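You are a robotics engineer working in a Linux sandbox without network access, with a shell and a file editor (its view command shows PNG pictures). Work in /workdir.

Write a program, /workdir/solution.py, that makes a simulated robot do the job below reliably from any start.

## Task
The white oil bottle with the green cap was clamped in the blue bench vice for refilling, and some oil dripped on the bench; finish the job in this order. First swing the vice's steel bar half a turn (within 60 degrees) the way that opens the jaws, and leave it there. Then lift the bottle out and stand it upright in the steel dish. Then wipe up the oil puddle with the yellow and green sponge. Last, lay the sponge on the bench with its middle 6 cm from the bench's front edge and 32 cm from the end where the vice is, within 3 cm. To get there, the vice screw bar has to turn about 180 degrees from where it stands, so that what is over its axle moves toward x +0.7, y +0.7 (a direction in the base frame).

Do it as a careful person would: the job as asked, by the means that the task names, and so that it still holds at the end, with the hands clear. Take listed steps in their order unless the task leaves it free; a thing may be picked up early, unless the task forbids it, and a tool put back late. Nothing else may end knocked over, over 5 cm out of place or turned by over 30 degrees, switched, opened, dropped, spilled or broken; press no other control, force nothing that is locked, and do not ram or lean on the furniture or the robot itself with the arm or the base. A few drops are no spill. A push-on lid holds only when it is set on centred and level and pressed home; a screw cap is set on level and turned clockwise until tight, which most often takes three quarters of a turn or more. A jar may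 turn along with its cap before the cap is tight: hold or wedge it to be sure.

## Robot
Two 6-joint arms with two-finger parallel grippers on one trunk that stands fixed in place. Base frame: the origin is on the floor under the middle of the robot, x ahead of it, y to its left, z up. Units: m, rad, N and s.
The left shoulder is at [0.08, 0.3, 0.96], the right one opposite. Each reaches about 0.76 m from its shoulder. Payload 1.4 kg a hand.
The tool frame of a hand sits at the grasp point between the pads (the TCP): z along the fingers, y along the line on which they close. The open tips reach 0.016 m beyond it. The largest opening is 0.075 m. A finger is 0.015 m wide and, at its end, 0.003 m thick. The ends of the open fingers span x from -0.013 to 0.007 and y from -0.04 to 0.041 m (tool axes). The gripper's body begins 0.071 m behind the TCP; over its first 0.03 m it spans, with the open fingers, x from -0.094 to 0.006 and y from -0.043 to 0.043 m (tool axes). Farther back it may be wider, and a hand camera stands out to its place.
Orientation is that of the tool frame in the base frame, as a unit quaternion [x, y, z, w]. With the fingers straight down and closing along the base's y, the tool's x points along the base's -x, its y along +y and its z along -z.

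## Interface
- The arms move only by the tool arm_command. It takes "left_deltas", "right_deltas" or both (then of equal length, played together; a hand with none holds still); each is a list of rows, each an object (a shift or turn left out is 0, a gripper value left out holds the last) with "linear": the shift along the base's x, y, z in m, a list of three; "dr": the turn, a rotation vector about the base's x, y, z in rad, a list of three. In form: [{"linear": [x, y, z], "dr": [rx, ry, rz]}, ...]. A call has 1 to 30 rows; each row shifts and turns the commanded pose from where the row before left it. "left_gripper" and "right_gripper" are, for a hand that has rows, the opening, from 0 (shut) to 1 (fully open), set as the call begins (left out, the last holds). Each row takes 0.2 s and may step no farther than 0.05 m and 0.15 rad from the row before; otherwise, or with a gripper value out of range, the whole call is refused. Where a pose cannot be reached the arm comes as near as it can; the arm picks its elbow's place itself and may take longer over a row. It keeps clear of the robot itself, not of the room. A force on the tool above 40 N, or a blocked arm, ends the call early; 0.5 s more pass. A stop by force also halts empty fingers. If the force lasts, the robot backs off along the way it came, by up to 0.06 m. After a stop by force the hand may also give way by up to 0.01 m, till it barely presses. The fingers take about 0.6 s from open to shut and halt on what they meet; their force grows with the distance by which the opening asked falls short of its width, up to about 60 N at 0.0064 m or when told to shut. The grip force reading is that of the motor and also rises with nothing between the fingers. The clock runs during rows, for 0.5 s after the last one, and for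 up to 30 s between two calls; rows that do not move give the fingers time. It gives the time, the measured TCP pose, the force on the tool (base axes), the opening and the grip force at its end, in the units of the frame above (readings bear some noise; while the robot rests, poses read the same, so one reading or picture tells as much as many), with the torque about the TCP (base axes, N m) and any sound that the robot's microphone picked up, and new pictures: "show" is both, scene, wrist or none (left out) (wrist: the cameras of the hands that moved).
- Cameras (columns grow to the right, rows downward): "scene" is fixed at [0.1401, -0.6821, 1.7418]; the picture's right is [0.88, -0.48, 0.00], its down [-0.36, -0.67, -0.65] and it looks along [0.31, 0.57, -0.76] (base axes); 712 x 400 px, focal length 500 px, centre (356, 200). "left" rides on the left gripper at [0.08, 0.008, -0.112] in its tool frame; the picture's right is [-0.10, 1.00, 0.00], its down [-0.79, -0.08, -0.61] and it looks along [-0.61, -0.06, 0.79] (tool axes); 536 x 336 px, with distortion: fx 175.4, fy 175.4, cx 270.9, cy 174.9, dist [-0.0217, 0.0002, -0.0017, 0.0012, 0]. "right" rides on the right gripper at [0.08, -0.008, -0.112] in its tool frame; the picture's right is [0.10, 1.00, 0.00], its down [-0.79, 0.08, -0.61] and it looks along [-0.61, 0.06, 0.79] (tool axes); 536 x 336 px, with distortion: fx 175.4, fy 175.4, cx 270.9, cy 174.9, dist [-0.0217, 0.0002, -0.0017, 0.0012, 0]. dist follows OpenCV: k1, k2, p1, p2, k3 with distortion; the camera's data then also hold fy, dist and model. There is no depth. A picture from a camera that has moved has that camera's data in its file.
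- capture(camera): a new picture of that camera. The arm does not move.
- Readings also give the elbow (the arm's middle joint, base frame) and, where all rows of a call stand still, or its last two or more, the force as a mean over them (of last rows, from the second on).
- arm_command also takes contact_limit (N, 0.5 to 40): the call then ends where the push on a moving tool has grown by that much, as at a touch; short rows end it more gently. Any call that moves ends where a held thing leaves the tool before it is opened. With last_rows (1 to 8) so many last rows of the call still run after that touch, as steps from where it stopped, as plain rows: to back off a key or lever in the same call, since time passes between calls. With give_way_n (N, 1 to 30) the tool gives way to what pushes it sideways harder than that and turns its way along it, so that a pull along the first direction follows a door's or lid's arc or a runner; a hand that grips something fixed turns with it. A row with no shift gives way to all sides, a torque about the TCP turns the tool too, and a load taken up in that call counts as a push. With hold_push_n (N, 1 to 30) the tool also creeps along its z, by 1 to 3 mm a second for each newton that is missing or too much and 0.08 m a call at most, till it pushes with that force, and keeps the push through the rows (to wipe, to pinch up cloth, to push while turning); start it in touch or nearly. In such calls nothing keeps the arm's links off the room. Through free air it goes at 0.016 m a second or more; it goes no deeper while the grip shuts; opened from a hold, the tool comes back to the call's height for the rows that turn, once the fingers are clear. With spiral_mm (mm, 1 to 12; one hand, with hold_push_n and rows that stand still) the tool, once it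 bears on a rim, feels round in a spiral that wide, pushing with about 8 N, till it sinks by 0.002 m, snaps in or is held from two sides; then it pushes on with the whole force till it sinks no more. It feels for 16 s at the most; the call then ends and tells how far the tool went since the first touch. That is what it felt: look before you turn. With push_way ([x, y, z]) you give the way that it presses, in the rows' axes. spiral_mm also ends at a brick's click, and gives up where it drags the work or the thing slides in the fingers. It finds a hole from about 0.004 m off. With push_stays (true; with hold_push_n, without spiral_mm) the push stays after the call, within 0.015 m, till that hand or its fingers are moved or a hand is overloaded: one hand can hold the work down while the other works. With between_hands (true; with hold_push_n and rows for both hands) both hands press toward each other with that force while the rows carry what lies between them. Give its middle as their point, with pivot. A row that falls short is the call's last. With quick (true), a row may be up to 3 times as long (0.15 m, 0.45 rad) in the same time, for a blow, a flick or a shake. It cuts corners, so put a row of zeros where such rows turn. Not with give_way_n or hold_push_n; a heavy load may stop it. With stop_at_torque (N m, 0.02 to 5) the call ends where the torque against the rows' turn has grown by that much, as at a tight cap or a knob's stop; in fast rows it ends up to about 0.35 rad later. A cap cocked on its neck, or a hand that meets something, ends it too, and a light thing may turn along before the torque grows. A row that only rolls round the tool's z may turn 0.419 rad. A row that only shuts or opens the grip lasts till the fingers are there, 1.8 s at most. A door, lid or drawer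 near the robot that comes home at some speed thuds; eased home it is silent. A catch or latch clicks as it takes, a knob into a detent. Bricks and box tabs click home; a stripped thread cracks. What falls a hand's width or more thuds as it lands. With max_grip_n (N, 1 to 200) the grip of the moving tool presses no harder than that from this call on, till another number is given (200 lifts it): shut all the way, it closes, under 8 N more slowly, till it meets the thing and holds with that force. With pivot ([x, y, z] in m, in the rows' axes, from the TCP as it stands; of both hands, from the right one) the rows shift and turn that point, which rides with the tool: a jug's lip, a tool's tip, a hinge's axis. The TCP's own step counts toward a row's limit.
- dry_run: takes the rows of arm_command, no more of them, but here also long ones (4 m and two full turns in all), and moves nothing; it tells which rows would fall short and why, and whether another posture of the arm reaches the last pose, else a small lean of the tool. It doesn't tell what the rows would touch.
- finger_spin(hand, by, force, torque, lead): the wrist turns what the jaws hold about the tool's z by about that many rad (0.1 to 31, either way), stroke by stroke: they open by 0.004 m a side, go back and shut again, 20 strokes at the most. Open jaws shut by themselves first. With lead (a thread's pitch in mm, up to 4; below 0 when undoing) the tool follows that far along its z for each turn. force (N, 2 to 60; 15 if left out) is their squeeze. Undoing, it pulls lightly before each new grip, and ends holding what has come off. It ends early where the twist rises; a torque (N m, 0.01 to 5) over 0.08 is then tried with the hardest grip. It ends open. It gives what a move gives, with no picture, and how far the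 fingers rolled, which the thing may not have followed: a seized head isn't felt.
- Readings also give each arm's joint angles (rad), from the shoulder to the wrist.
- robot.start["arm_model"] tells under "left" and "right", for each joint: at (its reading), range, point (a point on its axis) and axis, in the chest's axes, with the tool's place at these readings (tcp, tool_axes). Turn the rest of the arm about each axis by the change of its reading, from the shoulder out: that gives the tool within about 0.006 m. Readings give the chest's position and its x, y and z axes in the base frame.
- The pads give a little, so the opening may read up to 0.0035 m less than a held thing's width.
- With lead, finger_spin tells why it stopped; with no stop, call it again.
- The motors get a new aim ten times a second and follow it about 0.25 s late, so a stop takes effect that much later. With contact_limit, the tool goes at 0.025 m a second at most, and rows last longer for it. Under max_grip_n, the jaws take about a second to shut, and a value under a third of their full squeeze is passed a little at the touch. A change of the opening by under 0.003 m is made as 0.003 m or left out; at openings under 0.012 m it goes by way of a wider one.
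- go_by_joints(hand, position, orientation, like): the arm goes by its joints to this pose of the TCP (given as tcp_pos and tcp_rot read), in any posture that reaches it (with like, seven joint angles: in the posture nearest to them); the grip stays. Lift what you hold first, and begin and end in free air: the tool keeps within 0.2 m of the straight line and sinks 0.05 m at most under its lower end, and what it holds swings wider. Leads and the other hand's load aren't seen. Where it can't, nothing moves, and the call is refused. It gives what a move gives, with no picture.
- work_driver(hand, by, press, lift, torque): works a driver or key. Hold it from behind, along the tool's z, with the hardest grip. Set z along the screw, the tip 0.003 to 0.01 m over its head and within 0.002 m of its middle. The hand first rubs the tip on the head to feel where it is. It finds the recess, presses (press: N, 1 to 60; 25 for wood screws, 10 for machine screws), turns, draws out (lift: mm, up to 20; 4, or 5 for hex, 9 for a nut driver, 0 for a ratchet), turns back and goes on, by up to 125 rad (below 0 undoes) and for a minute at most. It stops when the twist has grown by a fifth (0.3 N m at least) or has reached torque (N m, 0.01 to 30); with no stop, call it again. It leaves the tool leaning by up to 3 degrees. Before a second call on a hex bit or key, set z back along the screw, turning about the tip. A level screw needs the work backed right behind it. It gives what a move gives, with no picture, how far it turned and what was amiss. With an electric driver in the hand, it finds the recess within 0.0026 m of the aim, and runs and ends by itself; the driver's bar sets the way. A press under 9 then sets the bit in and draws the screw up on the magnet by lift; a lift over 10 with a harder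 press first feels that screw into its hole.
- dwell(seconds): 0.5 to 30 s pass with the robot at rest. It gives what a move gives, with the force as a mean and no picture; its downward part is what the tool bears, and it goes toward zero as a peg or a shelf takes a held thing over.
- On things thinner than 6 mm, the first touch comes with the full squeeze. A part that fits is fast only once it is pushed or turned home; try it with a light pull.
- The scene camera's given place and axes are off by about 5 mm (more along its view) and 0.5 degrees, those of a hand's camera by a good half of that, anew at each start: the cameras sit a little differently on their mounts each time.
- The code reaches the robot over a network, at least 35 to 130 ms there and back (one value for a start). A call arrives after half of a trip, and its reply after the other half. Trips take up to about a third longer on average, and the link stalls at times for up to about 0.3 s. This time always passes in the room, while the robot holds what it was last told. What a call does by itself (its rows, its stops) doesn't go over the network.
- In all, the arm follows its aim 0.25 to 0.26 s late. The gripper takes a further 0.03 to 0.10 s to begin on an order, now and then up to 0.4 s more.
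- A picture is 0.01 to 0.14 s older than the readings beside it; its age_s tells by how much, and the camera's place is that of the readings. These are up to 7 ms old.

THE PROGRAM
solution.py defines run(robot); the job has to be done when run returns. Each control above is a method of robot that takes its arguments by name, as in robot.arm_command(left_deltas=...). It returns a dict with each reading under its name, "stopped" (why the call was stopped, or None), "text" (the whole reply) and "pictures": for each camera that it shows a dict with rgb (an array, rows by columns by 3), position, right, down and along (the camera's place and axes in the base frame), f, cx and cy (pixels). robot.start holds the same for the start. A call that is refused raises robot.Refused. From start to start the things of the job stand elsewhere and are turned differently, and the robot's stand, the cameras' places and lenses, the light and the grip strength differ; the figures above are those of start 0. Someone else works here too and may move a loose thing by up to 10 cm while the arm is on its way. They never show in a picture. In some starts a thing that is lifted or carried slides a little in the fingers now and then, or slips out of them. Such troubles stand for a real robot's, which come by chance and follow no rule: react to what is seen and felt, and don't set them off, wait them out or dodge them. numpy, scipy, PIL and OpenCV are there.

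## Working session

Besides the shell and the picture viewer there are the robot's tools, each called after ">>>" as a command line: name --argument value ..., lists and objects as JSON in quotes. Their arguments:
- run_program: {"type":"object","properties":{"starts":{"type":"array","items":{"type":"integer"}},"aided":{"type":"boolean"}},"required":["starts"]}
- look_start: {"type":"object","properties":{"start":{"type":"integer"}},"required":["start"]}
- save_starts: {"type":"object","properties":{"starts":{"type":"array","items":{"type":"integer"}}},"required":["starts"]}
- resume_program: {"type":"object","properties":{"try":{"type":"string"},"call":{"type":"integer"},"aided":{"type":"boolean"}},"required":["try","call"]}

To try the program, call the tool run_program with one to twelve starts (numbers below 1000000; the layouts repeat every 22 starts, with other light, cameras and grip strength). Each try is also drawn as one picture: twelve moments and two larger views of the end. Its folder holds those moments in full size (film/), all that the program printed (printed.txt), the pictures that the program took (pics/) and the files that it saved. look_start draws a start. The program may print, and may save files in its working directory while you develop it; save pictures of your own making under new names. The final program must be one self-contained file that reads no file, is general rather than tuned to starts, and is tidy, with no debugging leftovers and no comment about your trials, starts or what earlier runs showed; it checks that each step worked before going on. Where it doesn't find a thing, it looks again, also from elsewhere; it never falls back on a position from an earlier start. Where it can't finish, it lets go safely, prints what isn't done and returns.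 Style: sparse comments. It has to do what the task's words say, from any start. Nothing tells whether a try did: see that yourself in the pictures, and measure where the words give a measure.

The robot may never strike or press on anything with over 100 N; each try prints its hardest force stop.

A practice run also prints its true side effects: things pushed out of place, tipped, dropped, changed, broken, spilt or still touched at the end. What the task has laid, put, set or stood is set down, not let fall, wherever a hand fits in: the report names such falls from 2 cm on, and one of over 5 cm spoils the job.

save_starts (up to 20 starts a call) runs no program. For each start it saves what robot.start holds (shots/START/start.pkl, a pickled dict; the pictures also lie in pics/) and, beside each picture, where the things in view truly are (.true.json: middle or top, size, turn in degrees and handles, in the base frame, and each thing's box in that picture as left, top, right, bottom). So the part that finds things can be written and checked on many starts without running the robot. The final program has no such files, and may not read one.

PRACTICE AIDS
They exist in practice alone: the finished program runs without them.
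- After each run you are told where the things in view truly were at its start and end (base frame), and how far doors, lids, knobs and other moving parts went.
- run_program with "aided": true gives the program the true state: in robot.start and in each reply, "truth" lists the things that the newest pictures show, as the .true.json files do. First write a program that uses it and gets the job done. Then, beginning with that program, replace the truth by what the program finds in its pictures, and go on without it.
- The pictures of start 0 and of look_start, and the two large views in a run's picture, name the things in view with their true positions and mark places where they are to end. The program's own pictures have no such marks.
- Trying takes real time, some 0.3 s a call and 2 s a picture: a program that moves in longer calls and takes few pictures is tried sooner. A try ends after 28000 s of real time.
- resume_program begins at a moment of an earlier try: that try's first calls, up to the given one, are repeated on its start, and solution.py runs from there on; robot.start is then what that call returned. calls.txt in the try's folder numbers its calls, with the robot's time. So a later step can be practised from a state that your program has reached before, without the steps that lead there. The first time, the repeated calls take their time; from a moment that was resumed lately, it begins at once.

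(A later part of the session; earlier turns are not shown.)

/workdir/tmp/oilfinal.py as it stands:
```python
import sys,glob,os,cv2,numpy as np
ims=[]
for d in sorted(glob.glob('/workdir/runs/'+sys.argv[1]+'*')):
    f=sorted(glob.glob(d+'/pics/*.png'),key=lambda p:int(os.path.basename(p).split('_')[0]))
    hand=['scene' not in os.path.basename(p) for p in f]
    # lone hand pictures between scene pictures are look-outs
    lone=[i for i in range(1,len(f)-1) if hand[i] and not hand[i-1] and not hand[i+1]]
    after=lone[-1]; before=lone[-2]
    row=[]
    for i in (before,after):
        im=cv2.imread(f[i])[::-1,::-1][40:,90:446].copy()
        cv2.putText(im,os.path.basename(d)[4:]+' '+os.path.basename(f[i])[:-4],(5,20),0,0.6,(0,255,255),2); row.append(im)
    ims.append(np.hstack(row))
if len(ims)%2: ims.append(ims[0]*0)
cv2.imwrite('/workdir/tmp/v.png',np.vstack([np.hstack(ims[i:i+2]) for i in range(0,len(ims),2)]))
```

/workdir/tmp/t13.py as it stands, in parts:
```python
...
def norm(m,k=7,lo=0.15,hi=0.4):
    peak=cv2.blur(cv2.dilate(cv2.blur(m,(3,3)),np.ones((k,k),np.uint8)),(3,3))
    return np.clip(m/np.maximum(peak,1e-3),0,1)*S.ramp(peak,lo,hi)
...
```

View /workdir/tmp/v.png

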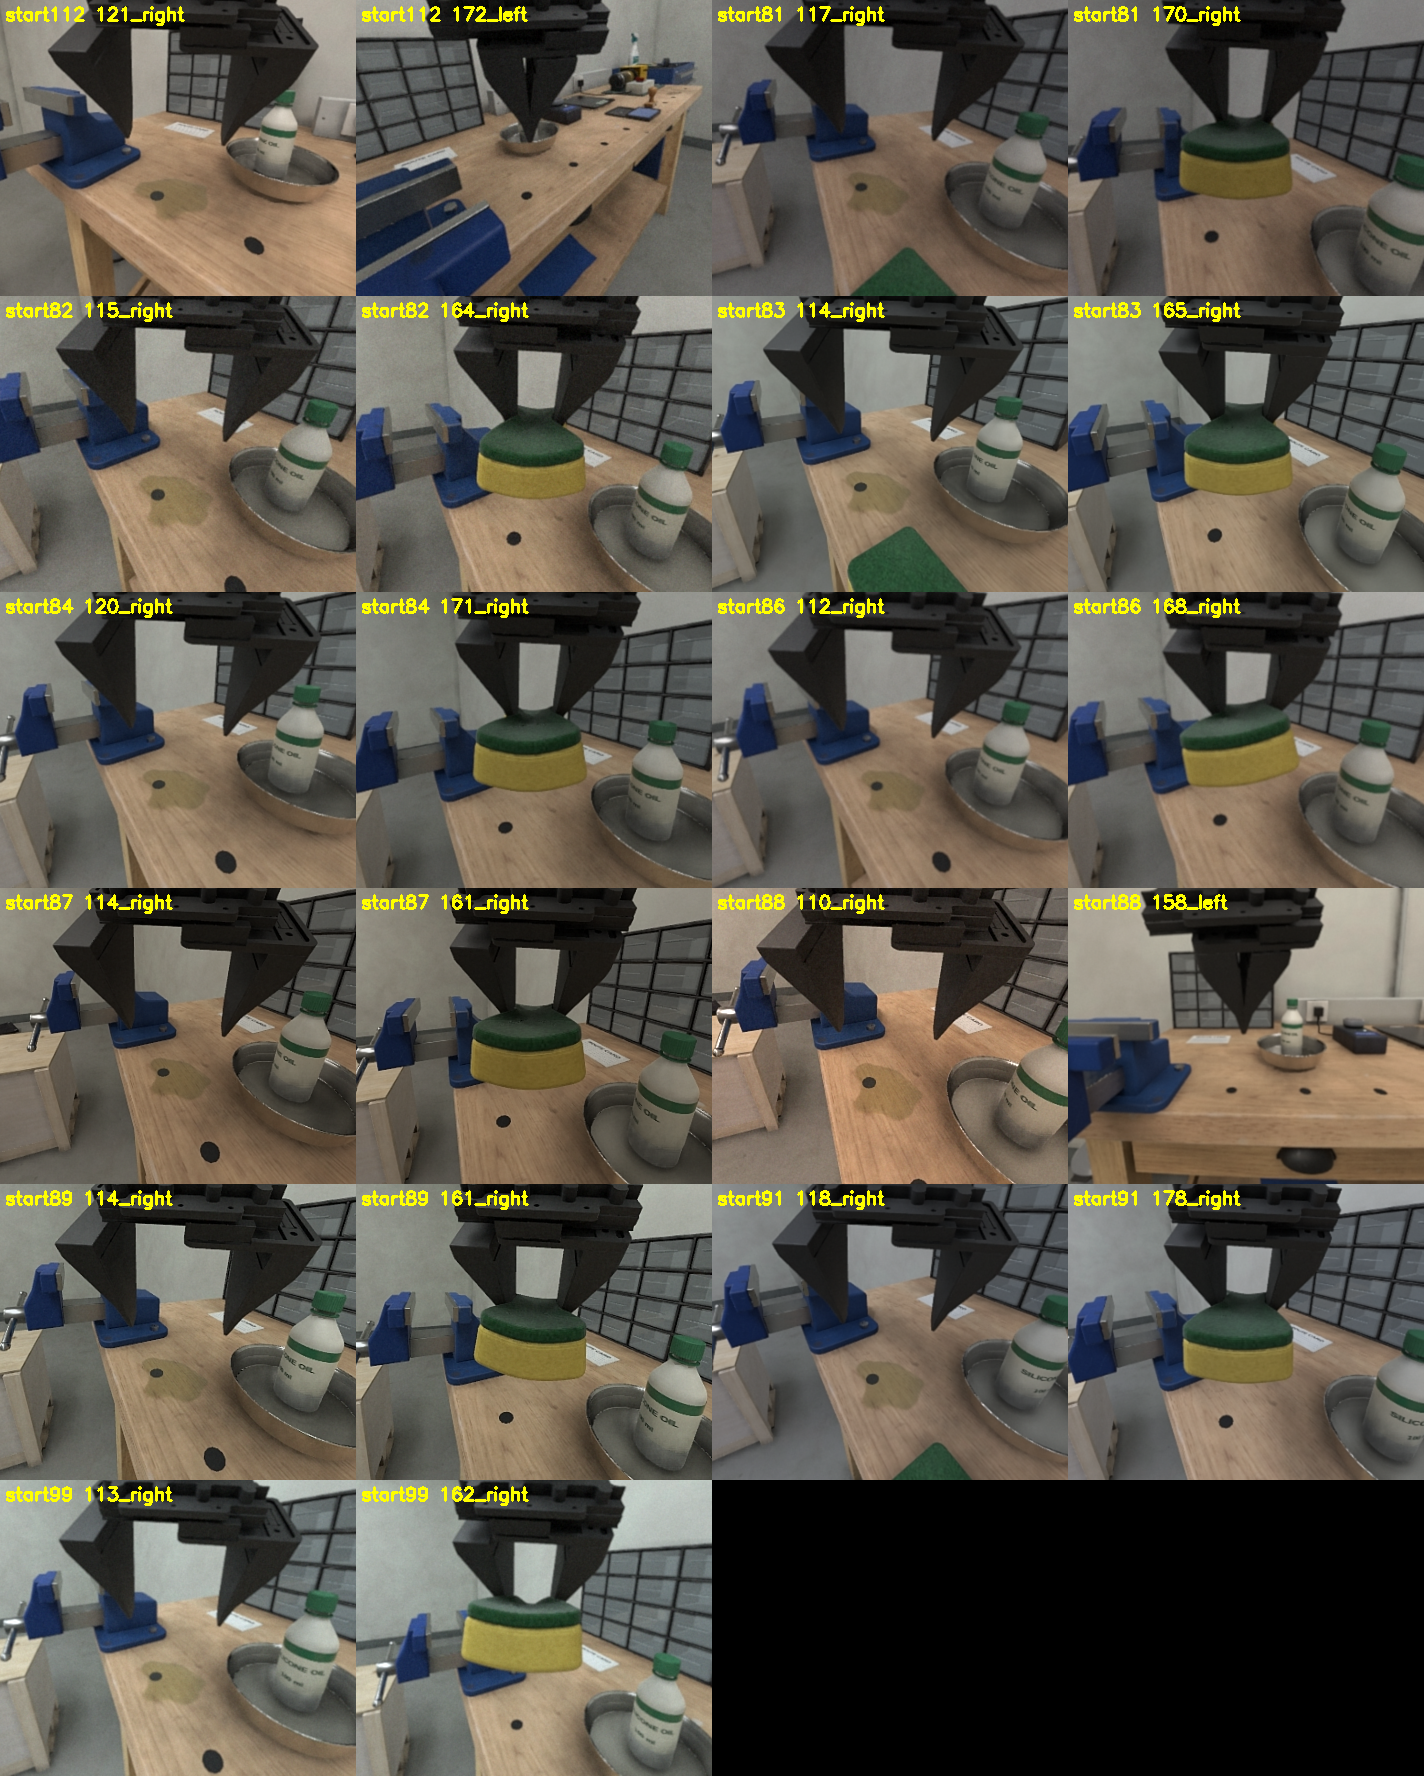

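>>> run_program --starts '[129,92,93,94,95,96,97,98,100,101,102,109]'

```text
start 129: the program ran to its end; ended at 190 s after 156 calls; force stops 0; side effects: none; picture: runs/038_start129/film.png
truly, at the start (base frame, m): vice screw bar middle [0.31, 0.52, 0.926], turned to 2880.0 degrees (shut 0.0, open 200.0); silicone oil bottle middle [0.406, 0.524, 1.004], turned -79.0 degrees; steel parts dish middle [0.608, 0.223, 0.901], turned 83.0 degrees; sponge middle [0.462, 0.2, 0.896]; rubber stamp middle [0.51, -0.29, 0.919], turned -90.0 degrees; ink pad middle [0.525, -0.15, 0.888], turned -90.0 degrees; vice jaw middle [0.385, 0.52, 0.95], slid to 0.048 (shut 0.0, open 0.08); lid middle [0.406, 0.524, 1.061], turned -79.0 degrees; motor test switch middle [0.63, -0.5, 0.951], turned to 0.0 degrees (shut 0.0, open 60.0); right side bench drawer middle [0.658, -0.422, 0.741], slid to 0.0 (shut 0.0, open 0.385); parts scale middle [0.75, -0.2, 0.889], turned -90.0 degrees; motor test stand cord middle [0.789, -0.414, 0.889]; battery charger middle [0.69, 0.03, 0.904], turned -90.0 degrees
truly, at the end (base frame, m): vice screw bar middle [0.307, 0.52, 0.926], turned to 3051.6 degrees (shut 0.0, open 200.0); silicone oil bottle middle [0.603, 0.224, 0.955], turned -139.0 degrees; steel parts dish middle [0.608, 0.223, 0.901], turned 83.0 degrees; sponge middle [0.497, 0.331, 0.896]; side bench top top [0.738, -0.22, 0.88], turned -90.0 degrees; vice jaw middle [0.382, 0.52, 0.95], slid to 0.0509 (shut 0.0, open 0.08); rubber stamp middle [0.51, -0.29, 0.919], turned -90.0 degrees; lid middle [0.603, 0.224, 1.012], turned -139.0 degrees; ink pad middle [0.525, -0.15, 0.888], turned -90.0 degrees; motor test switch middle [0.63, -0.5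, 0.951], turned to 0.0 degrees (shut 0.0, open 60.0)
truly, parts that move: vice screw bar turns from 0 (shut) to 200 (open) degrees: 2880 at the start, 2880 to 3051.6 on the way, 3051.6 at the end; vice jaw slides from 0 (shut) to 80 (open) mm: 48 at the start, 48 to 50.9 on the way, 50.9 at the end; motor test switch turns from 0 (shut) to 60 (open) degrees: 0 at the start, 0 to 0 on the way, 0 at the end; right side bench drawer slides from 0 (shut) to 385 (open) mm: 0 at the start, 0 to 0 on the way, 0 at the end; top right small parts cabinet drawer slides from 0 (shut) to 125 (open) mm: 0 at the start, 0 to 0 on the way, 0 at the end; second right small parts cabinet drawer slides from 0 (shut) to 125 (open) mm: 0 at the start, 0 to 0 on the way, 0 at the end; left side bench drawer slides from 0 (shut) to 385 (open) mm: 0 at the start, 0 to 0 on the way, 0 at the end; third right small parts cabinet drawer slides from 0 (shut) to 125 (open) mm: 0 at the start, 0 to 0 on the way, 0 at the end

start 92: the program ran to its end; ended at 203 s after 160 calls; force stops 0; side effects: none; picture: runs/038_start92/film.png
truly, at the start (base frame, m): vice screw bar middle [0.622, 0.043, 0.926], turned to 2880.0 degrees (shut 0.0, open 200.0); silicone oil bottle middle [0.693, -0.021, 1.004], turned -135.0 degrees; steel parts dish middle [0.622, -0.368, 0.901], turned -135.0 degrees; sponge middle [0.452, -0.39, 0.896]; ink pad middle [0.3, -0.583, 0.888], turned -135.0 degrees; battery charger middle [0.544, -0.573, 0.904], turned -135.0 degrees; spare battery pack middle [0.559, -0.587, 0.927], turned -135.0 degrees; left side bench drawer middle [0.658, -0.414, 0.741], slid to 0.0 (shut 0.0, open 0.385); vice jaw middle [0.675, -0.01, 0.95],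 slid to 0.048 (shut 0.0, open 0.08)
truly, at the end (base frame, m): vice screw bar middle [0.62, 0.045, 0.926], turned to 3050.6 degrees (shut 0.0, open 200.0); silicone oil bottle middle [0.625, -0.364, 0.955], turned -166.0 degrees; steel parts dish middle [0.622, -0.368, 0.901], turned -135.0 degrees; sponge middle [0.607, -0.224, 0.896]; lid middle [0.625, -0.364, 1.012], turned -166.0 degrees; ink pad middle [0.3, -0.583, 0.888], turned -135.0 degrees; battery charger middle [0.544, -0.573, 0.904], turned -135.0 degrees; spare battery pack middle [0.559, -0.587, 0.927], turned -135.0 degrees
truly, parts that move: vice screw bar turns from 0 (shut) to 200 (open) degrees: 2880 at the start, 2880 to 3050.6 on the way, 3050.6 at the end; left side bench drawer slides from 0 (shut) to 385 (open) mm: 0 at the start, 0 to 0 on the way, 0 at the end; vice jaw slides from 0 (shut) to 80 (open) mm: 48 at the start, 48 to 50.8 on the way, 50.8 at the end; second right small parts cabinet drawer slides from 0 (shut) to 125 (open) mm: 0 at the start, 0 to 0 on the way, 0 at the end; top right small parts cabinet drawer slides from 0 (shut) to 125 (open) mm: 0 at the start, 0 to 0 on the way, 0 at the end; third right small parts cabinet drawer slides from 0 (shut) to 125 (open) mm: 0 at the start, 0 to 0 on the way, 0 at the end; second third small parts cabinet drawer slides from 0 (shut) to 125 (open) mm: 0 at the start, 0 to 0 on the way, 0 at the end; bottom right small parts cabinet drawer slides from 0 (shut) to 125 (open) mm: 0 at the start, 0 to 0 on the way, 0 at the end

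start 93: the program ran to its end; ended at 198 s after 150 calls; force stops 0; side effects: none; picture: runs/038_start93/film.png
truly, at the start (base frame, m): vice screw bar middle [0.587, 0.078, 0.926], turned to 2880.0 degrees (shut 0.0, open 200.0); silicone oil bottle middle [0.658, 0.014, 1.004], turned -135.0 degrees; steel parts dish middle [0.587, -0.332, 0.901], turned -135.0 degrees; sponge middle [0.453, -0.279, 0.896]; side bench top top [0.366, -0.748, 0.88], turned -135.0 degrees; ink pad middle [0.265, -0.548, 0.888], turned -135.0 degrees; battery charger middle [0.509, -0.537, 0.904], turned -135.0 degrees; spare battery pack middle [0.523, -0.552, 0.927], turned -135.0 degrees; left side bench drawer middle [0.623, -0.379, 0.741], slid to 0.0 (shut 0.0, open 0.385); vice jaw middle [0.64, 0.025, 0.95], slid to 0.048 (shut 0.0, open 0.08); lid middle [0.658, 0.014, 1.061], turned -135.0 degrees
truly, at the end (base frame, m): vice screw bar middle [0.585, 0.08, 0.926], turned to 3046.0 degrees (shut 0.0, open 200.0); silicone oil bottle middle [0.588, -0.347, 0.955], turned -137.0 degrees; steel parts dish middle [0.587, -0.332, 0.901], turned -135.0 degrees; sponge middle [0.575, -0.182, 0.896]; side bench top top [0.366, -0.748, 0.88], turned -135.0 degrees; ink pad middle [0.265, -0.548, 0.888], turned -135.0 degrees; lid middle [0.588, -0.347, 1.012], turned -137.0 degrees; spare battery pack middle [0.523, -0.552, 0.927], turned -135.0 degrees; battery charger middle [0.509, -0.537, 0.904], turned -135.0 degrees; rubber stamp middle [0.156, -0.636, 0.919], turned -135.0 degrees; parts scale middle [0.389, -0.742, 0.889], turned -135.0 degrees
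truly, parts that move: vice screw bar turns from 0 (shut) to 200 (open) degrees: 2880 at the start, 2880 to 3046 on the way, 3046 at the end; left side bench drawer slides from 0 (shut) to 385 (open) mm: 0 at the start, 0 to 0 on the way, 0 at the end; vice jaw slides from 0 (shut) to 80 (open) mm: 48 at the start, 48 to 50.8 on the way, 50.8 at the end; second right small parts cabinet drawer slides from 0 (shut) to 125 (open) mm: 0 at the start, 0 to 0 on the way, 0 at the end; top right small parts cabinet drawer slides from 0 (shut) to 125 (open) mm: 0 at the start, 0 to 0 on the way, 0 at the end; third right small parts cabinet drawer slides from 0 (shut) to 125 (open) mm: 0 at the start, 0 to 0 on the way, 0 at the end; second third small parts cabinet drawer slides from 0 (shut) to 125 (open) mm: 0 at the start, 0 to 0 on the way, 0 at the end; bottom right small parts cabinet drawer slides from 0 (shut) to 125 (open) mm: 0 at the start, 0 to 0 on the way, 0 at the end

start 94: the program ran to its end; ended at 199 s after 154 calls; force stops 0; side effects: none; picture: runs/038_start94/film.png
truly, at the start (base frame, m): vice screw bar middle [0.622, 0.043, 0.926], turned to 2880.0 degrees (shut 0.0, open 200.0); silicone oil bottle middle [0.693, -0.021, 1.004], turned -135.0 degrees; steel parts dish middle [0.631, -0.385, 0.901], turned -47.0 degrees; sponge middle [0.499, -0.298, 0.896]; side bench top top [0.402, -0.783, 0.88], turned -135.0 degrees; ink pad middle [0.3, -0.583, 0.888], turned -135.0 degrees; battery charger middle [0.544, -0.573, 0.904], turned -135.0 degrees; spare battery pack middle [0.559, -0.587, 0.927], turned -135.0 degrees; left side bench drawer middle [0.658, -0.414, 0.741], slid to 0.0 (shut 0.0, open 0.385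); vice jaw middle [0.675, -0.01, 0.95], slid to 0.048 (shut 0.0, open 0.08)
truly, at the end (base frame, m): vice screw bar middle [0.62, 0.045, 0.926], turned to 3059.4 degrees (shut 0.0, open 200.0); silicone oil bottle middle [0.634, -0.379, 0.955], turned -153.0 degrees; steel parts dish middle [0.631, -0.385, 0.901], turned -47.0 degrees; sponge middle [0.614, -0.219, 0.896]; side bench top top [0.402, -0.783, 0.88], turned -135.0 degrees; ink pad middle [0.3, -0.583, 0.888], turned -135.0 degrees; lid middle [0.634, -0.379, 1.012], turned -153.0 degrees; battery charger middle [0.544, -0.573, 0.904], turned -135.0 degrees; spare battery pack middle [0.559, -0.587, 0.927], turned -135.0 degrees; rubber stamp middle [0.191, -0.672, 0.919], turned -135.0 degrees; parts scale tare button middle [0.325, -0.756, 0.899], slid to -0.0 (shut 0.0, open 0.002)
truly, parts that move: vice screw bar turns from 0 (shut) to 200 (open) degrees: 2880 at the start, 2880 to 3059.4 on the way, 3059.4 at the end; left side bench drawer slides from 0 (shut) to 385 (open) mm: 0 at the start, 0 to 0 on the way, 0 at the end; vice jaw slides from 0 (shut) to 80 (open) mm: 48 at the start, 48 to 51 on the way, 51 at the end; second right small parts cabinet drawer slides from 0 (shut) to 125 (open) mm: 0 at the start, 0 to 0 on the way, 0 at the end; top right small parts cabinet drawer slides from 0 (shut) to 125 (open) mm: 0 at the start, 0 to 0 on the way, 0 at the end; third right small parts cabinet drawer slides from 0 (shut) to 125 (open) mm: 0 at the start, 0 to 0 on the way, 0 at the end; second third small parts cabinet drawer slides from 0 (shut) to 125 (open) mm: 0 at the start, 0 to 0 on the way, 0 at the end; top third small parts cabinet drawer slides from 0 (shut) to 125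 (open) mm: 0 at the start, 0 to 0 on the way, 0 at the end

start 95: the program ran to its end; ended at 214 s after 161 calls; force stops 0; side effects: none; picture: runs/038_start95/film.png
truly, at the start (base frame, m): vice screw bar middle [0.587, 0.078, 0.926], turned to 2880.0 degrees (shut 0.0, open 200.0); silicone oil bottle middle [0.658, 0.014, 1.004], turned -135.0 degrees; steel parts dish middle [0.587, -0.332, 0.901], turned -135.0 degrees; sponge middle [0.467, -0.27, 0.896]; ink pad middle [0.265, -0.548, 0.888], turned -135.0 degrees; battery charger middle [0.509, -0.537, 0.904], turned -135.0 degrees; spare battery pack middle [0.523, -0.552, 0.927], turned -135.0 degrees; left side bench drawer middle [0.623, -0.379, 0.741], slid to 0.0 (shut 0.0, open 0.385); vice jaw middle [0.64, 0.025, 0.95], slid to 0.048 (shut 0.0, open 0.08); lid middle [0.658, 0.014, 1.061], turned -135.0 degrees
truly, at the end (base frame, m): vice screw bar middle [0.585, 0.08, 0.926], turned to 3046.7 degrees (shut 0.0, open 200.0); silicone oil bottle middle [0.587, -0.328, 0.955], turned -151.0 degrees; steel parts dish middle [0.587, -0.332, 0.901], turned -135.0 degrees; sponge middle [0.577, -0.188, 0.896]; lid middle [0.587, -0.328, 1.012], turned -151.0 degrees; ink pad middle [0.265, -0.548, 0.888], turned -135.0 degrees; battery charger middle [0.509, -0.537, 0.904], turned -135.0 degrees; spare battery pack middle [0.523, -0.552, 0.927], turned -135.0 degrees; vice jaw middle [0.638, 0.027, 0.95], slid to 0.0508 (shut 0.0, open 0.08)
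truly, parts that move: vice screw bar turns from 0 (shut) to 200 (open) degrees: 2880 at the start, 2880 to 3046.7 on the way, 3046.7 at the end; left side bench drawer slides from 0 (shut) to 385 (open) mm: 0 at the start, 0 to 0 on the way, 0 at the end; vice jaw slides from 0 (shut) to 80 (open) mm: 48 at the start, 48 to 50.8 on the way, 50.8 at the end; second right small parts cabinet drawer slides from 0 (shut) to 125 (open) mm: 0 at the start, 0 to 0 on the way, 0 at the end; top right small parts cabinet drawer slides from 0 (shut) to 125 (open) mm: 0 at the start, 0 to 0 on the way, 0 at the end; third right small parts cabinet drawer slides from 0 (shut) to 125 (open) mm: 0 at the start, 0 to 0 on the way, 0 at the end; second third small parts cabinet drawer slides from 0 (shut) to 125 (open) mm: 0 at the start, 0 to 0 on the way, 0 at the end; top third small parts cabinet drawer slides from 0 (shut) to 125 (open) mm: 0 at the start, 0 to 0 on the way, 0 at the end

start 96: the program ran to its end; ended at 204 s after 154 calls; force stops 0; side effects: none; picture: runs/038_start96/film.png
truly, at the start (base frame, m): vice screw bar middle [0.587, 0.078, 0.926], turned to 2880.0 degrees (shut 0.0, open 200.0); silicone oil bottle middle [0.658, 0.014, 1.004], turned -135.0 degrees; steel parts dish middle [0.598, -0.344, 0.901], turned -139.0 degrees; sponge middle [0.481, -0.269, 0.896]; side bench top top [0.366, -0.748, 0.88], turned -135.0 degrees; ink pad middle [0.265, -0.548, 0.888], turned -135.0 degrees; battery charger middle [0.509, -0.537, 0.904], turned -135.0 degrees; spare battery pack middle [0.523, -0.552, 0.927], turned -135.0 degrees; left side bench drawer middle [0.623, -0.379, 0.741], slid to 0.0 (shut 0.0, open 0.385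); rubber stamp middle [0.156, -0.636, 0.919], turned -135.0 degrees; vice jaw middle [0.64, 0.025, 0.95], slid to 0.048 (shut 0.0, open 0.08); lid middle [0.658, 0.014, 1.061], turned -135.0 degrees; parts scale middle [0.389, -0.742, 0.889], turned -135.0 degrees
truly, at the end (base frame, m): vice screw bar middle [0.585, 0.08, 0.926], turned to 3048.6 degrees (shut 0.0, open 200.0); silicone oil bottle middle [0.6, -0.349, 0.955], turned -154.0 degrees; steel parts dish middle [0.598, -0.344, 0.901], turned -139.0 degrees; sponge middle [0.584, -0.185, 0.896]; side bench top top [0.366, -0.748, 0.88], turned -135.0 degrees; ink pad middle [0.265, -0.548, 0.888], turned -135.0 degrees; lid middle [0.6, -0.349, 1.012], turned -154.0 degrees; battery charger middle [0.509, -0.537, 0.904], turned -135.0 degrees; spare battery pack middle [0.523, -0.552, 0.927], turned -135.0 degrees; rubber stamp middle [0.156, -0.636, 0.919], turned -135.0 degrees; parts scale tare button middle [0.289, -0.721, 0.899], slid to -0.0 (shut 0.0, open 0.002); parts scale middle [0.389, -0.742, 0.889], turned -135.0 degrees
truly, parts that move: vice screw bar turns from 0 (shut) to 200 (open) degrees: 2880 at the start, 2880 to 3048.6 on the way, 3048.6 at the end; left side bench drawer slides from 0 (shut) to 385 (open) mm: 0 at the start, 0 to 0 on the way, 0 at the end; vice jaw slides from 0 (shut) to 80 (open) mm: 48 at the start, 48 to 50.8 on the way, 50.8 at the end; top right small parts cabinet drawer slides from 0 (shut) to 125 (open) mm: 0 at the start, 0 to 0 on the way, 0 at the end; second right small parts cabinet drawer slides from 0 (shut) to 125 (open) mm: 0 at the start, 0 to 0 on the way, 0 at the end; third right small parts cabinet drawer slides from 0 (shut) to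 125 (open) mm: 0 at the start, 0 to 0 on the way, 0 at the end; top third small parts cabinet drawer slides from 0 (shut) to 125 (open) mm: 0 at the start, 0 to 0 on the way, 0 at the end; second third small parts cabinet drawer slides from 0 (shut) to 125 (open) mm: 0 at the start, 0 to 0 on the way, 0 at the end

start 97: the program ran to its end; ended at 206 s after 157 calls; force stops 0; side effects: none; picture: runs/038_start97/film.png
truly, at the start (base frame, m): vice screw bar middle [0.587, 0.078, 0.926], turned to 2880.0 degrees (shut 0.0, open 200.0); silicone oil bottle middle [0.658, 0.014, 1.004], turned -135.0 degrees; steel parts dish middle [0.583, -0.346, 0.901], turned 50.0 degrees; sponge middle [0.468, -0.256, 0.896]; side bench top top [0.366, -0.748, 0.88], turned -135.0 degrees; ink pad middle [0.265, -0.548, 0.888], turned -135.0 degrees; battery charger middle [0.509, -0.537, 0.904], turned -135.0 degrees; spare battery pack middle [0.523, -0.552, 0.927], turned -135.0 degrees; left side bench drawer middle [0.623, -0.379, 0.741], slid to 0.0 (shut 0.0, open 0.385); rubber stamp middle [0.156, -0.636, 0.919], turned -135.0 degrees; vice jaw middle [0.64, 0.025, 0.95], slid to 0.048 (shut 0.0, open 0.08); lid middle [0.658, 0.014, 1.061], turned -135.0 degrees
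truly, at the end (base frame, m): vice screw bar middle [0.585, 0.08, 0.926], turned to 3053.4 degrees (shut 0.0, open 200.0); silicone oil bottle middle [0.58, -0.335, 0.955], turned -152.0 degrees; steel parts dish middle [0.583, -0.346, 0.901], turned 50.0 degrees; sponge middle [0.576, -0.194, 0.896]; side bench top top [0.366, -0.748, 0.88], turned -135.0 degrees; lid middle [0.58, -0.335, 1.012], turned -152.0 degrees; ink pad middle [0.265, -0.548, 0.888], turned -135.0 degrees; battery charger middle [0.509, -0.537, 0.904], turned -135.0 degrees; spare battery pack middle [0.523, -0.552, 0.927], turned -135.0 degrees; rubber stamp middle [0.156, -0.636, 0.919], turned -135.0 degrees; parts scale tare button middle [0.289, -0.721, 0.899], slid to -0.0 (shut 0.0, open 0.002); parts scale middle [0.389, -0.742, 0.889], turned -135.0 degrees
truly, parts that move: vice screw bar turns from 0 (shut) to 200 (open) degrees: 2880 at the start, 2880 to 3053.4 on the way, 3053.4 at the end; left side bench drawer slides from 0 (shut) to 385 (open) mm: 0 at the start, 0 to 0 on the way, 0 at the end; vice jaw slides from 0 (shut) to 80 (open) mm: 48 at the start, 48 to 50.9 on the way, 50.9 at the end; second right small parts cabinet drawer slides from 0 (shut) to 125 (open) mm: 0 at the start, 0 to 0 on the way, 0 at the end; top right small parts cabinet drawer slides from 0 (shut) to 125 (open) mm: 0 at the start, 0 to 0 on the way, 0 at the end; third right small parts cabinet drawer slides from 0 (shut) to 125 (open) mm: 0 at the start, 0 to 0 on the way, 0 at the end; bottom right small parts cabinet drawer slides from 0 (shut) to 125 (open) mm: 0 at the start, 0 to 0 on the way, 0 at the end; bottom third small parts cabinet drawer slides from 0 (shut) to 125 (open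) mm: 0 at the start, 0 to 0 on the way, 0 at the end

start 98: the program ran to its end; ended at 213 s after 161 calls; force stops 0; side effects: none; picture: runs/038_start98/film.png
truly, at the start (base frame, m): vice screw bar middle [0.587, 0.078, 0.926], turned to 2880.0 degrees (shut 0.0, open 200.0); silicone oil bottle middle [0.658, 0.014, 1.004], turned -135.0 degrees; steel parts dish middle [0.593, -0.346, 0.901], turned -150.0 degrees; sponge middle [0.481, -0.269, 0.896]; side bench top top [0.366, -0.748, 0.88], turned -135.0 degrees; ink pad middle [0.265, -0.548, 0.888], turned -135.0 degrees; battery charger middle [0.509, -0.537, 0.904], turned -135.0 degrees; spare battery pack middle [0.523, -0.552, 0.927], turned -135.0 degrees; left side bench drawer middle [0.623, -0.379, 0.741], slid to 0.0 (shut 0.0, open 0.385); rubber stamp middle [0.156, -0.636, 0.919], turned -135.0 degrees; vice jaw middle [0.64, 0.025, 0.95], slid to 0.048 (shut 0.0, open 0.08); lid middle [0.658, 0.014, 1.061], turned -135.0 degrees; parts scale middle [0.389, -0.742, 0.889], turned -135.0 degrees
truly, at the end (base frame, m): vice screw bar middle [0.585, 0.08, 0.926], turned to 3047.3 degrees (shut 0.0, open 200.0); silicone oil bottle middle [0.601, -0.351, 0.955], turned -153.0 degrees; steel parts dish middle [0.593, -0.346, 0.901], turned -150.0 degrees; sponge middle [0.573, -0.176, 0.896]; side bench top top [0.366, -0.748, 0.88], turned -135.0 degrees; ink pad middle [0.265, -0.548, 0.888], turned -135.0 degrees; lid middle [0.601, -0.351, 1.012], turned -153.0 degrees; spare battery pack middle [0.523, -0.552, 0.927], turned -135.0 degrees; battery charger middle [0.509, -0.537, 0.904], turned -135.0 degrees; rubber stamp middle [0.156, -0.636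, 0.919], turned -135.0 degrees; parts scale tare button middle [0.289, -0.721, 0.899], slid to -0.0 (shut 0.0, open 0.002); parts scale middle [0.389, -0.742, 0.889], turned -135.0 degrees
truly, parts that move: vice screw bar turns from 0 (shut) to 200 (open) degrees: 2880 at the start, 2880 to 3047.3 on the way, 3047.3 at the end; left side bench drawer slides from 0 (shut) to 385 (open) mm: 0 at the start, 0 to 0 on the way, 0 at the end; vice jaw slides from 0 (shut) to 80 (open) mm: 48 at the start, 48 to 50.8 on the way, 50.8 at the end; top right small parts cabinet drawer slides from 0 (shut) to 125 (open) mm: 0 at the start, 0 to 0 on the way, 0 at the end; second right small parts cabinet drawer slides from 0 (shut) to 125 (open) mm: 0 at the start, 0 to 0 on the way, 0 at the end; third right small parts cabinet drawer slides from 0 (shut) to 125 (open) mm: 0 at the start, 0 to 0 on the way, 0 at the end; top third small parts cabinet drawer slides from 0 (shut) to 125 (open) mm: 0 at the start, 0 to 0 on the way, 0 at the end; second third small parts cabinet drawer slides from 0 (shut) to 125 (open) mm: 0 at the start, 0 to 0 on the way, 0 at the end

start 100: the program ran to its end; ended at 208 s after 165 calls; force stops 0; side effects: none; picture: runs/038_start100/film.png
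truly, at the start (base frame, m): vice screw bar middle [0.587, 0.007, 0.926], turned to 2880.0 degrees (shut 0.0, open 200.0); silicone oil bottle middle [0.658, -0.057, 1.004], turned -135.0 degrees; steel parts dish middle [0.587, -0.403, 0.901], turned -135.0 degrees; sponge middle [0.445, -0.356, 0.896]; side bench top top [0.366, -0.819, 0.88], turned -135.0 degrees; ink pad middle [0.265, -0.619, 0.888], turned -135.0 degrees; battery charger middle [0.509, -0.608, 0.904], turned -135.0 degrees; left side bench drawer middle [0.623, -0.449, 0.741], slid to 0.0 (shut 0.0, open 0.385); spare battery pack middle [0.523, -0.622, 0.927], turned -135.0 degrees; vice jaw middle [0.64, -0.046, 0.95], slid to 0.048 (shut 0.0, open 0.08); rubber stamp middle [0.156, -0.707, 0.919], turned -135.0 degrees
truly, at the end (base frame, m): vice screw bar middle [0.585, 0.009, 0.926], turned to 3047.7 degrees (shut 0.0, open 200.0); silicone oil bottle middle [0.588, -0.404, 0.955], turned -169.0 degrees; steel parts dish middle [0.587, -0.403, 0.901], turned -135.0 degrees; sponge middle [0.576, -0.251, 0.896]; side bench top top [0.366, -0.819, 0.88], turned -135.0 degrees; lid middle [0.588, -0.404, 1.012], turned -169.0 degrees; ink pad middle [0.265, -0.619, 0.888], turned -135.0 degrees; battery charger middle [0.509, -0.608, 0.904], turned -135.0 degrees; spare battery pack middle [0.523, -0.622, 0.927], turned -135.0 degrees; rubber stamp middle [0.156, -0.707, 0.919], turned -135.0 degrees
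truly, parts that move: vice screw bar turns from 0 (shut) to 200 (open) degrees: 2880 at the start, 2880 to 3047.7 on the way, 3047.7 at the end; left side bench drawer slides from 0 (shut) to 385 (open) mm: 0 at the start, 0 to 0 on the way, 0 at the end; vice jaw slides from 0 (shut) to 80 (open) mm: 48 at the start, 48 to 50.8 on the way, 50.8 at the end; second right small parts cabinet drawer slides from 0 (shut) to 125 (open) mm: 0 at the start, 0 to 0 on the way, 0 at the end; top right small parts cabinet drawer slides from 0 (shut) to 125 (open) mm: 0 at the start, 0 to 0 on the way, 0 at the end; third right small parts cabinet drawer slides from 0 (shut) to 125 (open) mm: 0 at the start, 0 to 0 on the way, 0 at the end; second third small parts cabinet drawer slides from 0 (shut) to 125 (open) mm: 0 at the start, 0 to 0 on the way, 0 at the end; bottom right small parts cabinet drawer slides from 0 (shut) to 125 (open) mm: 0 at the start, 0 to 0 on the way, 0 at the end

start 101: the program ran to its end; ended at 198 s after 155 calls; force stops 0; side effects: none; picture: runs/038_start101/film.png
truly, at the start (base frame, m): vice screw bar middle [0.587, 0.078, 0.926], turned to 2880.0 degrees (shut 0.0, open 200.0); silicone oil bottle middle [0.658, 0.014, 1.004], turned -135.0 degrees; steel parts dish middle [0.605, -0.327, 0.901], turned -132.0 degrees; sponge middle [0.448, -0.279, 0.896]; side bench top top [0.366, -0.748, 0.88], turned -135.0 degrees; ink pad middle [0.265, -0.548, 0.888], turned -135.0 degrees; battery charger middle [0.509, -0.537, 0.904], turned -135.0 degrees; spare battery pack middle [0.523, -0.552, 0.927], turned -135.0 degrees; left side bench drawer middle [0.623, -0.379, 0.741], slid to 0.0 (shut 0.0, open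 0.385); rubber stamp middle [0.156, -0.636, 0.919], turned -135.0 degrees; vice jaw middle [0.64, 0.025, 0.95], slid to 0.048 (shut 0.0, open 0.08); lid middle [0.658, 0.014, 1.061], turned -135.0 degrees; parts scale middle [0.389, -0.742, 0.889], turned -135.0 degrees
truly, at the end (base frame, m): vice screw bar middle [0.585, 0.08, 0.926], turned to 3054.8 degrees (shut 0.0, open 200.0); silicone oil bottle middle [0.611, -0.316, 0.955], turned -166.0 degrees; steel parts dish middle [0.605, -0.327, 0.901], turned -132.0 degrees; sponge middle [0.568, -0.195, 0.896]; side bench top top [0.366, -0.748, 0.88], turned -135.0 degrees; ink pad middle [0.265, -0.548, 0.888], turned -135.0 degrees; lid middle [0.611, -0.316, 1.012], turned -166.0 degrees; spare battery pack middle [0.523, -0.552, 0.927], turned -135.0 degrees; battery charger middle [0.509, -0.537, 0.904], turned -135.0 degrees; rubber stamp middle [0.156, -0.636, 0.919], turned -135.0 degrees; parts scale tare button middle [0.289, -0.721, 0.899], slid to -0.0 (shut 0.0, open 0.002); parts scale middle [0.389, -0.742, 0.889], turned -135.0 degrees
truly, parts that move: vice screw bar turns from 0 (shut) to 200 (open) degrees: 2880 at the start, 2880 to 3054.8 on the way, 3054.8 at the end; left side bench drawer slides from 0 (shut) to 385 (open) mm: 0 at the start, 0 to 0 on the way, 0 at the end; vice jaw slides from 0 (shut) to 80 (open) mm: 48 at the start, 48 to 50.9 on the way, 50.9 at the end; second right small parts cabinet drawer slides from 0 (shut) to 125 (open) mm: 0 at the start, 0 to 0 on the way, 0 at the end; top right small parts cabinet drawer slides from 0 (shut) to 125 (open) mm: 0 at the start, 0 to 0 on the way, 0 at the end; third right small parts cabinet drawer slides from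 0 (shut) to 125 (open) mm: 0 at the start, 0 to 0 on the way, 0 at the end; second third small parts cabinet drawer slides from 0 (shut) to 125 (open) mm: 0 at the start, 0 to 0 on the way, 0 at the end; top third small parts cabinet drawer slides from 0 (shut) to 125 (open) mm: 0 at the start, 0 to 0 on the way, 0 at the end

start 102: the program ran to its end; ended at 211 s after 163 calls; force stops 0; side effects: none; picture: runs/038_start102/film.png
truly, at the start (base frame, m): vice screw bar middle [0.622, 0.043, 0.926], turned to 2880.0 degrees (shut 0.0, open 200.0); silicone oil bottle middle [0.693, -0.021, 1.004], turned -135.0 degrees; steel parts dish middle [0.622, -0.368, 0.901], turned -135.0 degrees; sponge middle [0.495, -0.303, 0.896]; side bench top top [0.402, -0.783, 0.88], turned -135.0 degrees; ink pad middle [0.3, -0.583, 0.888], turned -135.0 degrees; battery charger middle [0.544, -0.573, 0.904], turned -135.0 degrees; spare battery pack middle [0.559, -0.587, 0.927], turned -135.0 degrees; rubber stamp middle [0.191, -0.672, 0.919], turned -135.0 degrees; left side bench drawer middle [0.658, -0.414, 0.741], slid to 0.0 (shut 0.0, open 0.385); vice jaw middle [0.675, -0.01, 0.95], slid to 0.048 (shut 0.0, open 0.08)
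truly, at the end (base frame, m): vice screw bar middle [0.62, 0.044, 0.926], turned to 3044.4 degrees (shut 0.0, open 200.0); silicone oil bottle middle [0.626, -0.367, 0.955], turned -165.0 degrees; steel parts dish middle [0.622, -0.368, 0.901], turned -135.0 degrees; sponge middle [0.612, -0.219, 0.896]; side bench top top [0.402, -0.783, 0.88], turned -135.0 degrees; ink pad middle [0.3, -0.583, 0.888], turned -135.0 degrees; lid middle [0.626, -0.367, 1.012], turned -165.0 degrees; battery charger middle [0.544, -0.573, 0.904], turned -135.0 degrees; spare battery pack middle [0.559, -0.587, 0.927], turned -135.0 degrees; rubber stamp middle [0.191, -0.672, 0.919], turned -135.0 degrees; parts scale tare button middle [0.325, -0.756, 0.899], slid to -0.0 (shut 0.0, open 0.002)
truly, parts that move: vice screw bar turns from 0 (shut) to 200 (open) degrees: 2880 at the start, 2880 to 3044.4 on the way, 3044.4 at the end; left side bench drawer slides from 0 (shut) to 385 (open) mm: 0 at the start, 0 to 0 on the way, 0 at the end; vice jaw slides from 0 (shut) to 80 (open) mm: 48 at the start, 48 to 50.7 on the way, 50.7 at the end; top right small parts cabinet drawer slides from 0 (shut) to 125 (open) mm: 0 at the start, 0 to 0 on the way, 0 at the end; second right small parts cabinet drawer slides from 0 (shut) to 125 (open) mm: 0 at the start, 0 to 0 on the way, 0 at the end; third right small parts cabinet drawer slides from 0 (shut) to 125 (open) mm: 0 at the start, 0 to 0 on the way, 0 at the end; top third small parts cabinet drawer slides from 0 (shut) to 125 (open) mm: 0 at the start, 0 to 0 on the way, 0 at the end; second third small parts cabinet drawer slides from 0 (shut) to 125 (open) mm: 0 at the start, 0 to 0 on the way, 0 at the end

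start 109: the program ran to its end; ended at 200 s after 155 calls; force stops 0; side effects: none; picture: runs/038_start109/film.png
truly, at the start (base frame, m): vice screw bar middle [0.622, 0.113, 0.926], turned to 2880.0 degrees (shut 0.0, open 200.0); silicone oil bottle middle [0.693, 0.049, 1.004], turned -135.0 degrees; steel parts dish middle [0.635, -0.298, 0.901], turned 141.0 degrees; sponge middle [0.472, -0.351, 0.896]; side bench top top [0.402, -0.713, 0.88], turned -135.0 degrees; ink pad middle [0.3, -0.512, 0.888], turned -135.0 degrees; battery charger middle [0.544, -0.502, 0.904], turned -135.0 degrees; spare battery pack middle [0.559, -0.516, 0.927], turned -135.0 degrees; vice jaw middle [0.675, 0.06, 0.95], slid to 0.048 (shut 0.0, open 0.08); left side bench drawer middle [0.658, -0.343, 0.741], slid to 0.0 (shut 0.0, open 0.385); lid middle [0.693, 0.049, 1.061], turned -135.0 degrees; parts scale middle [0.424, -0.707, 0.889], turned -135.0 degrees
truly, at the end (base frame, m): vice screw bar middle [0.62, 0.115, 0.926], turned to 3052.6 degrees (shut 0.0, open 200.0); silicone oil bottle middle [0.642, -0.293, 0.955], turned -179.0 degrees; steel parts dish middle [0.635, -0.298, 0.901], turned 141.0 degrees; sponge middle [0.607, -0.165, 0.896]; side bench top top [0.402, -0.713, 0.88], turned -135.0 degrees; ink pad middle [0.3, -0.512, 0.888], turned -135.0 degrees; battery charger middle [0.544, -0.502, 0.904], turned -135.0 degrees; spare battery pack middle [0.559, -0.516, 0.927], turned -135.0 degrees; rubber stamp middle [0.191, -0.601, 0.919], turned -135.0 degrees; lid middle [0.642, -0.293, 1.012], turned -179.0 degrees; parts scale tare button middle [0.325, -0.685, 0.899], slid to -0.0 (shut 0.0, open 0.002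); parts scale middle [0.424, -0.707, 0.889], turned -135.0 degrees
truly, parts that move: vice screw bar turns from 0 (shut) to 200 (open) degrees: 2880 at the start, 2880 to 3052.6 on the way, 3052.6 at the end; vice jaw slides from 0 (shut) to 80 (open) mm: 48 at the start, 48 to 50.9 on the way, 50.9 at the end; left side bench drawer slides from 0 (shut) to 385 (open) mm: 0 at the start, 0 to 0 on the way, 0 at the end; second right small parts cabinet drawer slides from 0 (shut) to 125 (open) mm: 0 at the start, 0 to 0 on the way, 0 at the end; top right small parts cabinet drawer slides from 0 (shut) to 125 (open) mm: 0 at the start, 0 to 0 on the way, 0 at the end; third right small parts cabinet drawer slides from 0 (shut) to 125 (open) mm: 0 at the start, 0 to 0 on the way, 0 at the end; second third small parts cabinet drawer slides from 0 (shut) to 125 (open) mm: 0 at the start, 0 to 0 on the way, 0 at the end; top third small parts cabinet drawer slides from 0 (shut) to 125 (open) mm: 0 at the start, 0 to 0 on the way, 0 at the end
```

```bash
cd /workdir; cat runs/038_*/printed.txt | head; python3 tmp/oilfinal.py 038; python3 - <<'EOF'
import numpy as np
R={129:((0.31,0.52),(0.497,0.331),1),92:((0.622,0.043),(0.607,-0.224),0),93:((0.587,0.078),(0.575,-0.182),0),94:((0.622,0.043),(0.614,-0.219),0),95:((0.587,0.078),(0.577,-0.188),0),96:((0.587,0.078),(0.584,-0.185),0),97:((0.587,0.078),(0.576,-0.194),0),98:((0.587,0.078),(0.573,-0.176),0),100:((0.587,0.007),(0.576,-0.251),0),101:((0.587,0.078),(0.568,-0.195),0),102:((0.622,0.043),(0.612,-0.219),0),109:((0.622,0.113),(0.607,-0.165),0)}
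for k,(b,s,q) in R.items(): print(k, round(1000*np.linalg.norm(np.array(s)-b-((0.18,-0.19) if q else (-0.007,-0.262)))), end='; ')
EOF
cmp solution.py tmp/solution_037.py && echo same
```

```text
129 7; 92 9; 93 5; 94 1; 95 5; 96 4; 97 11; 98 11; 100 6; 101 16; 102 3; 109 18; same
```

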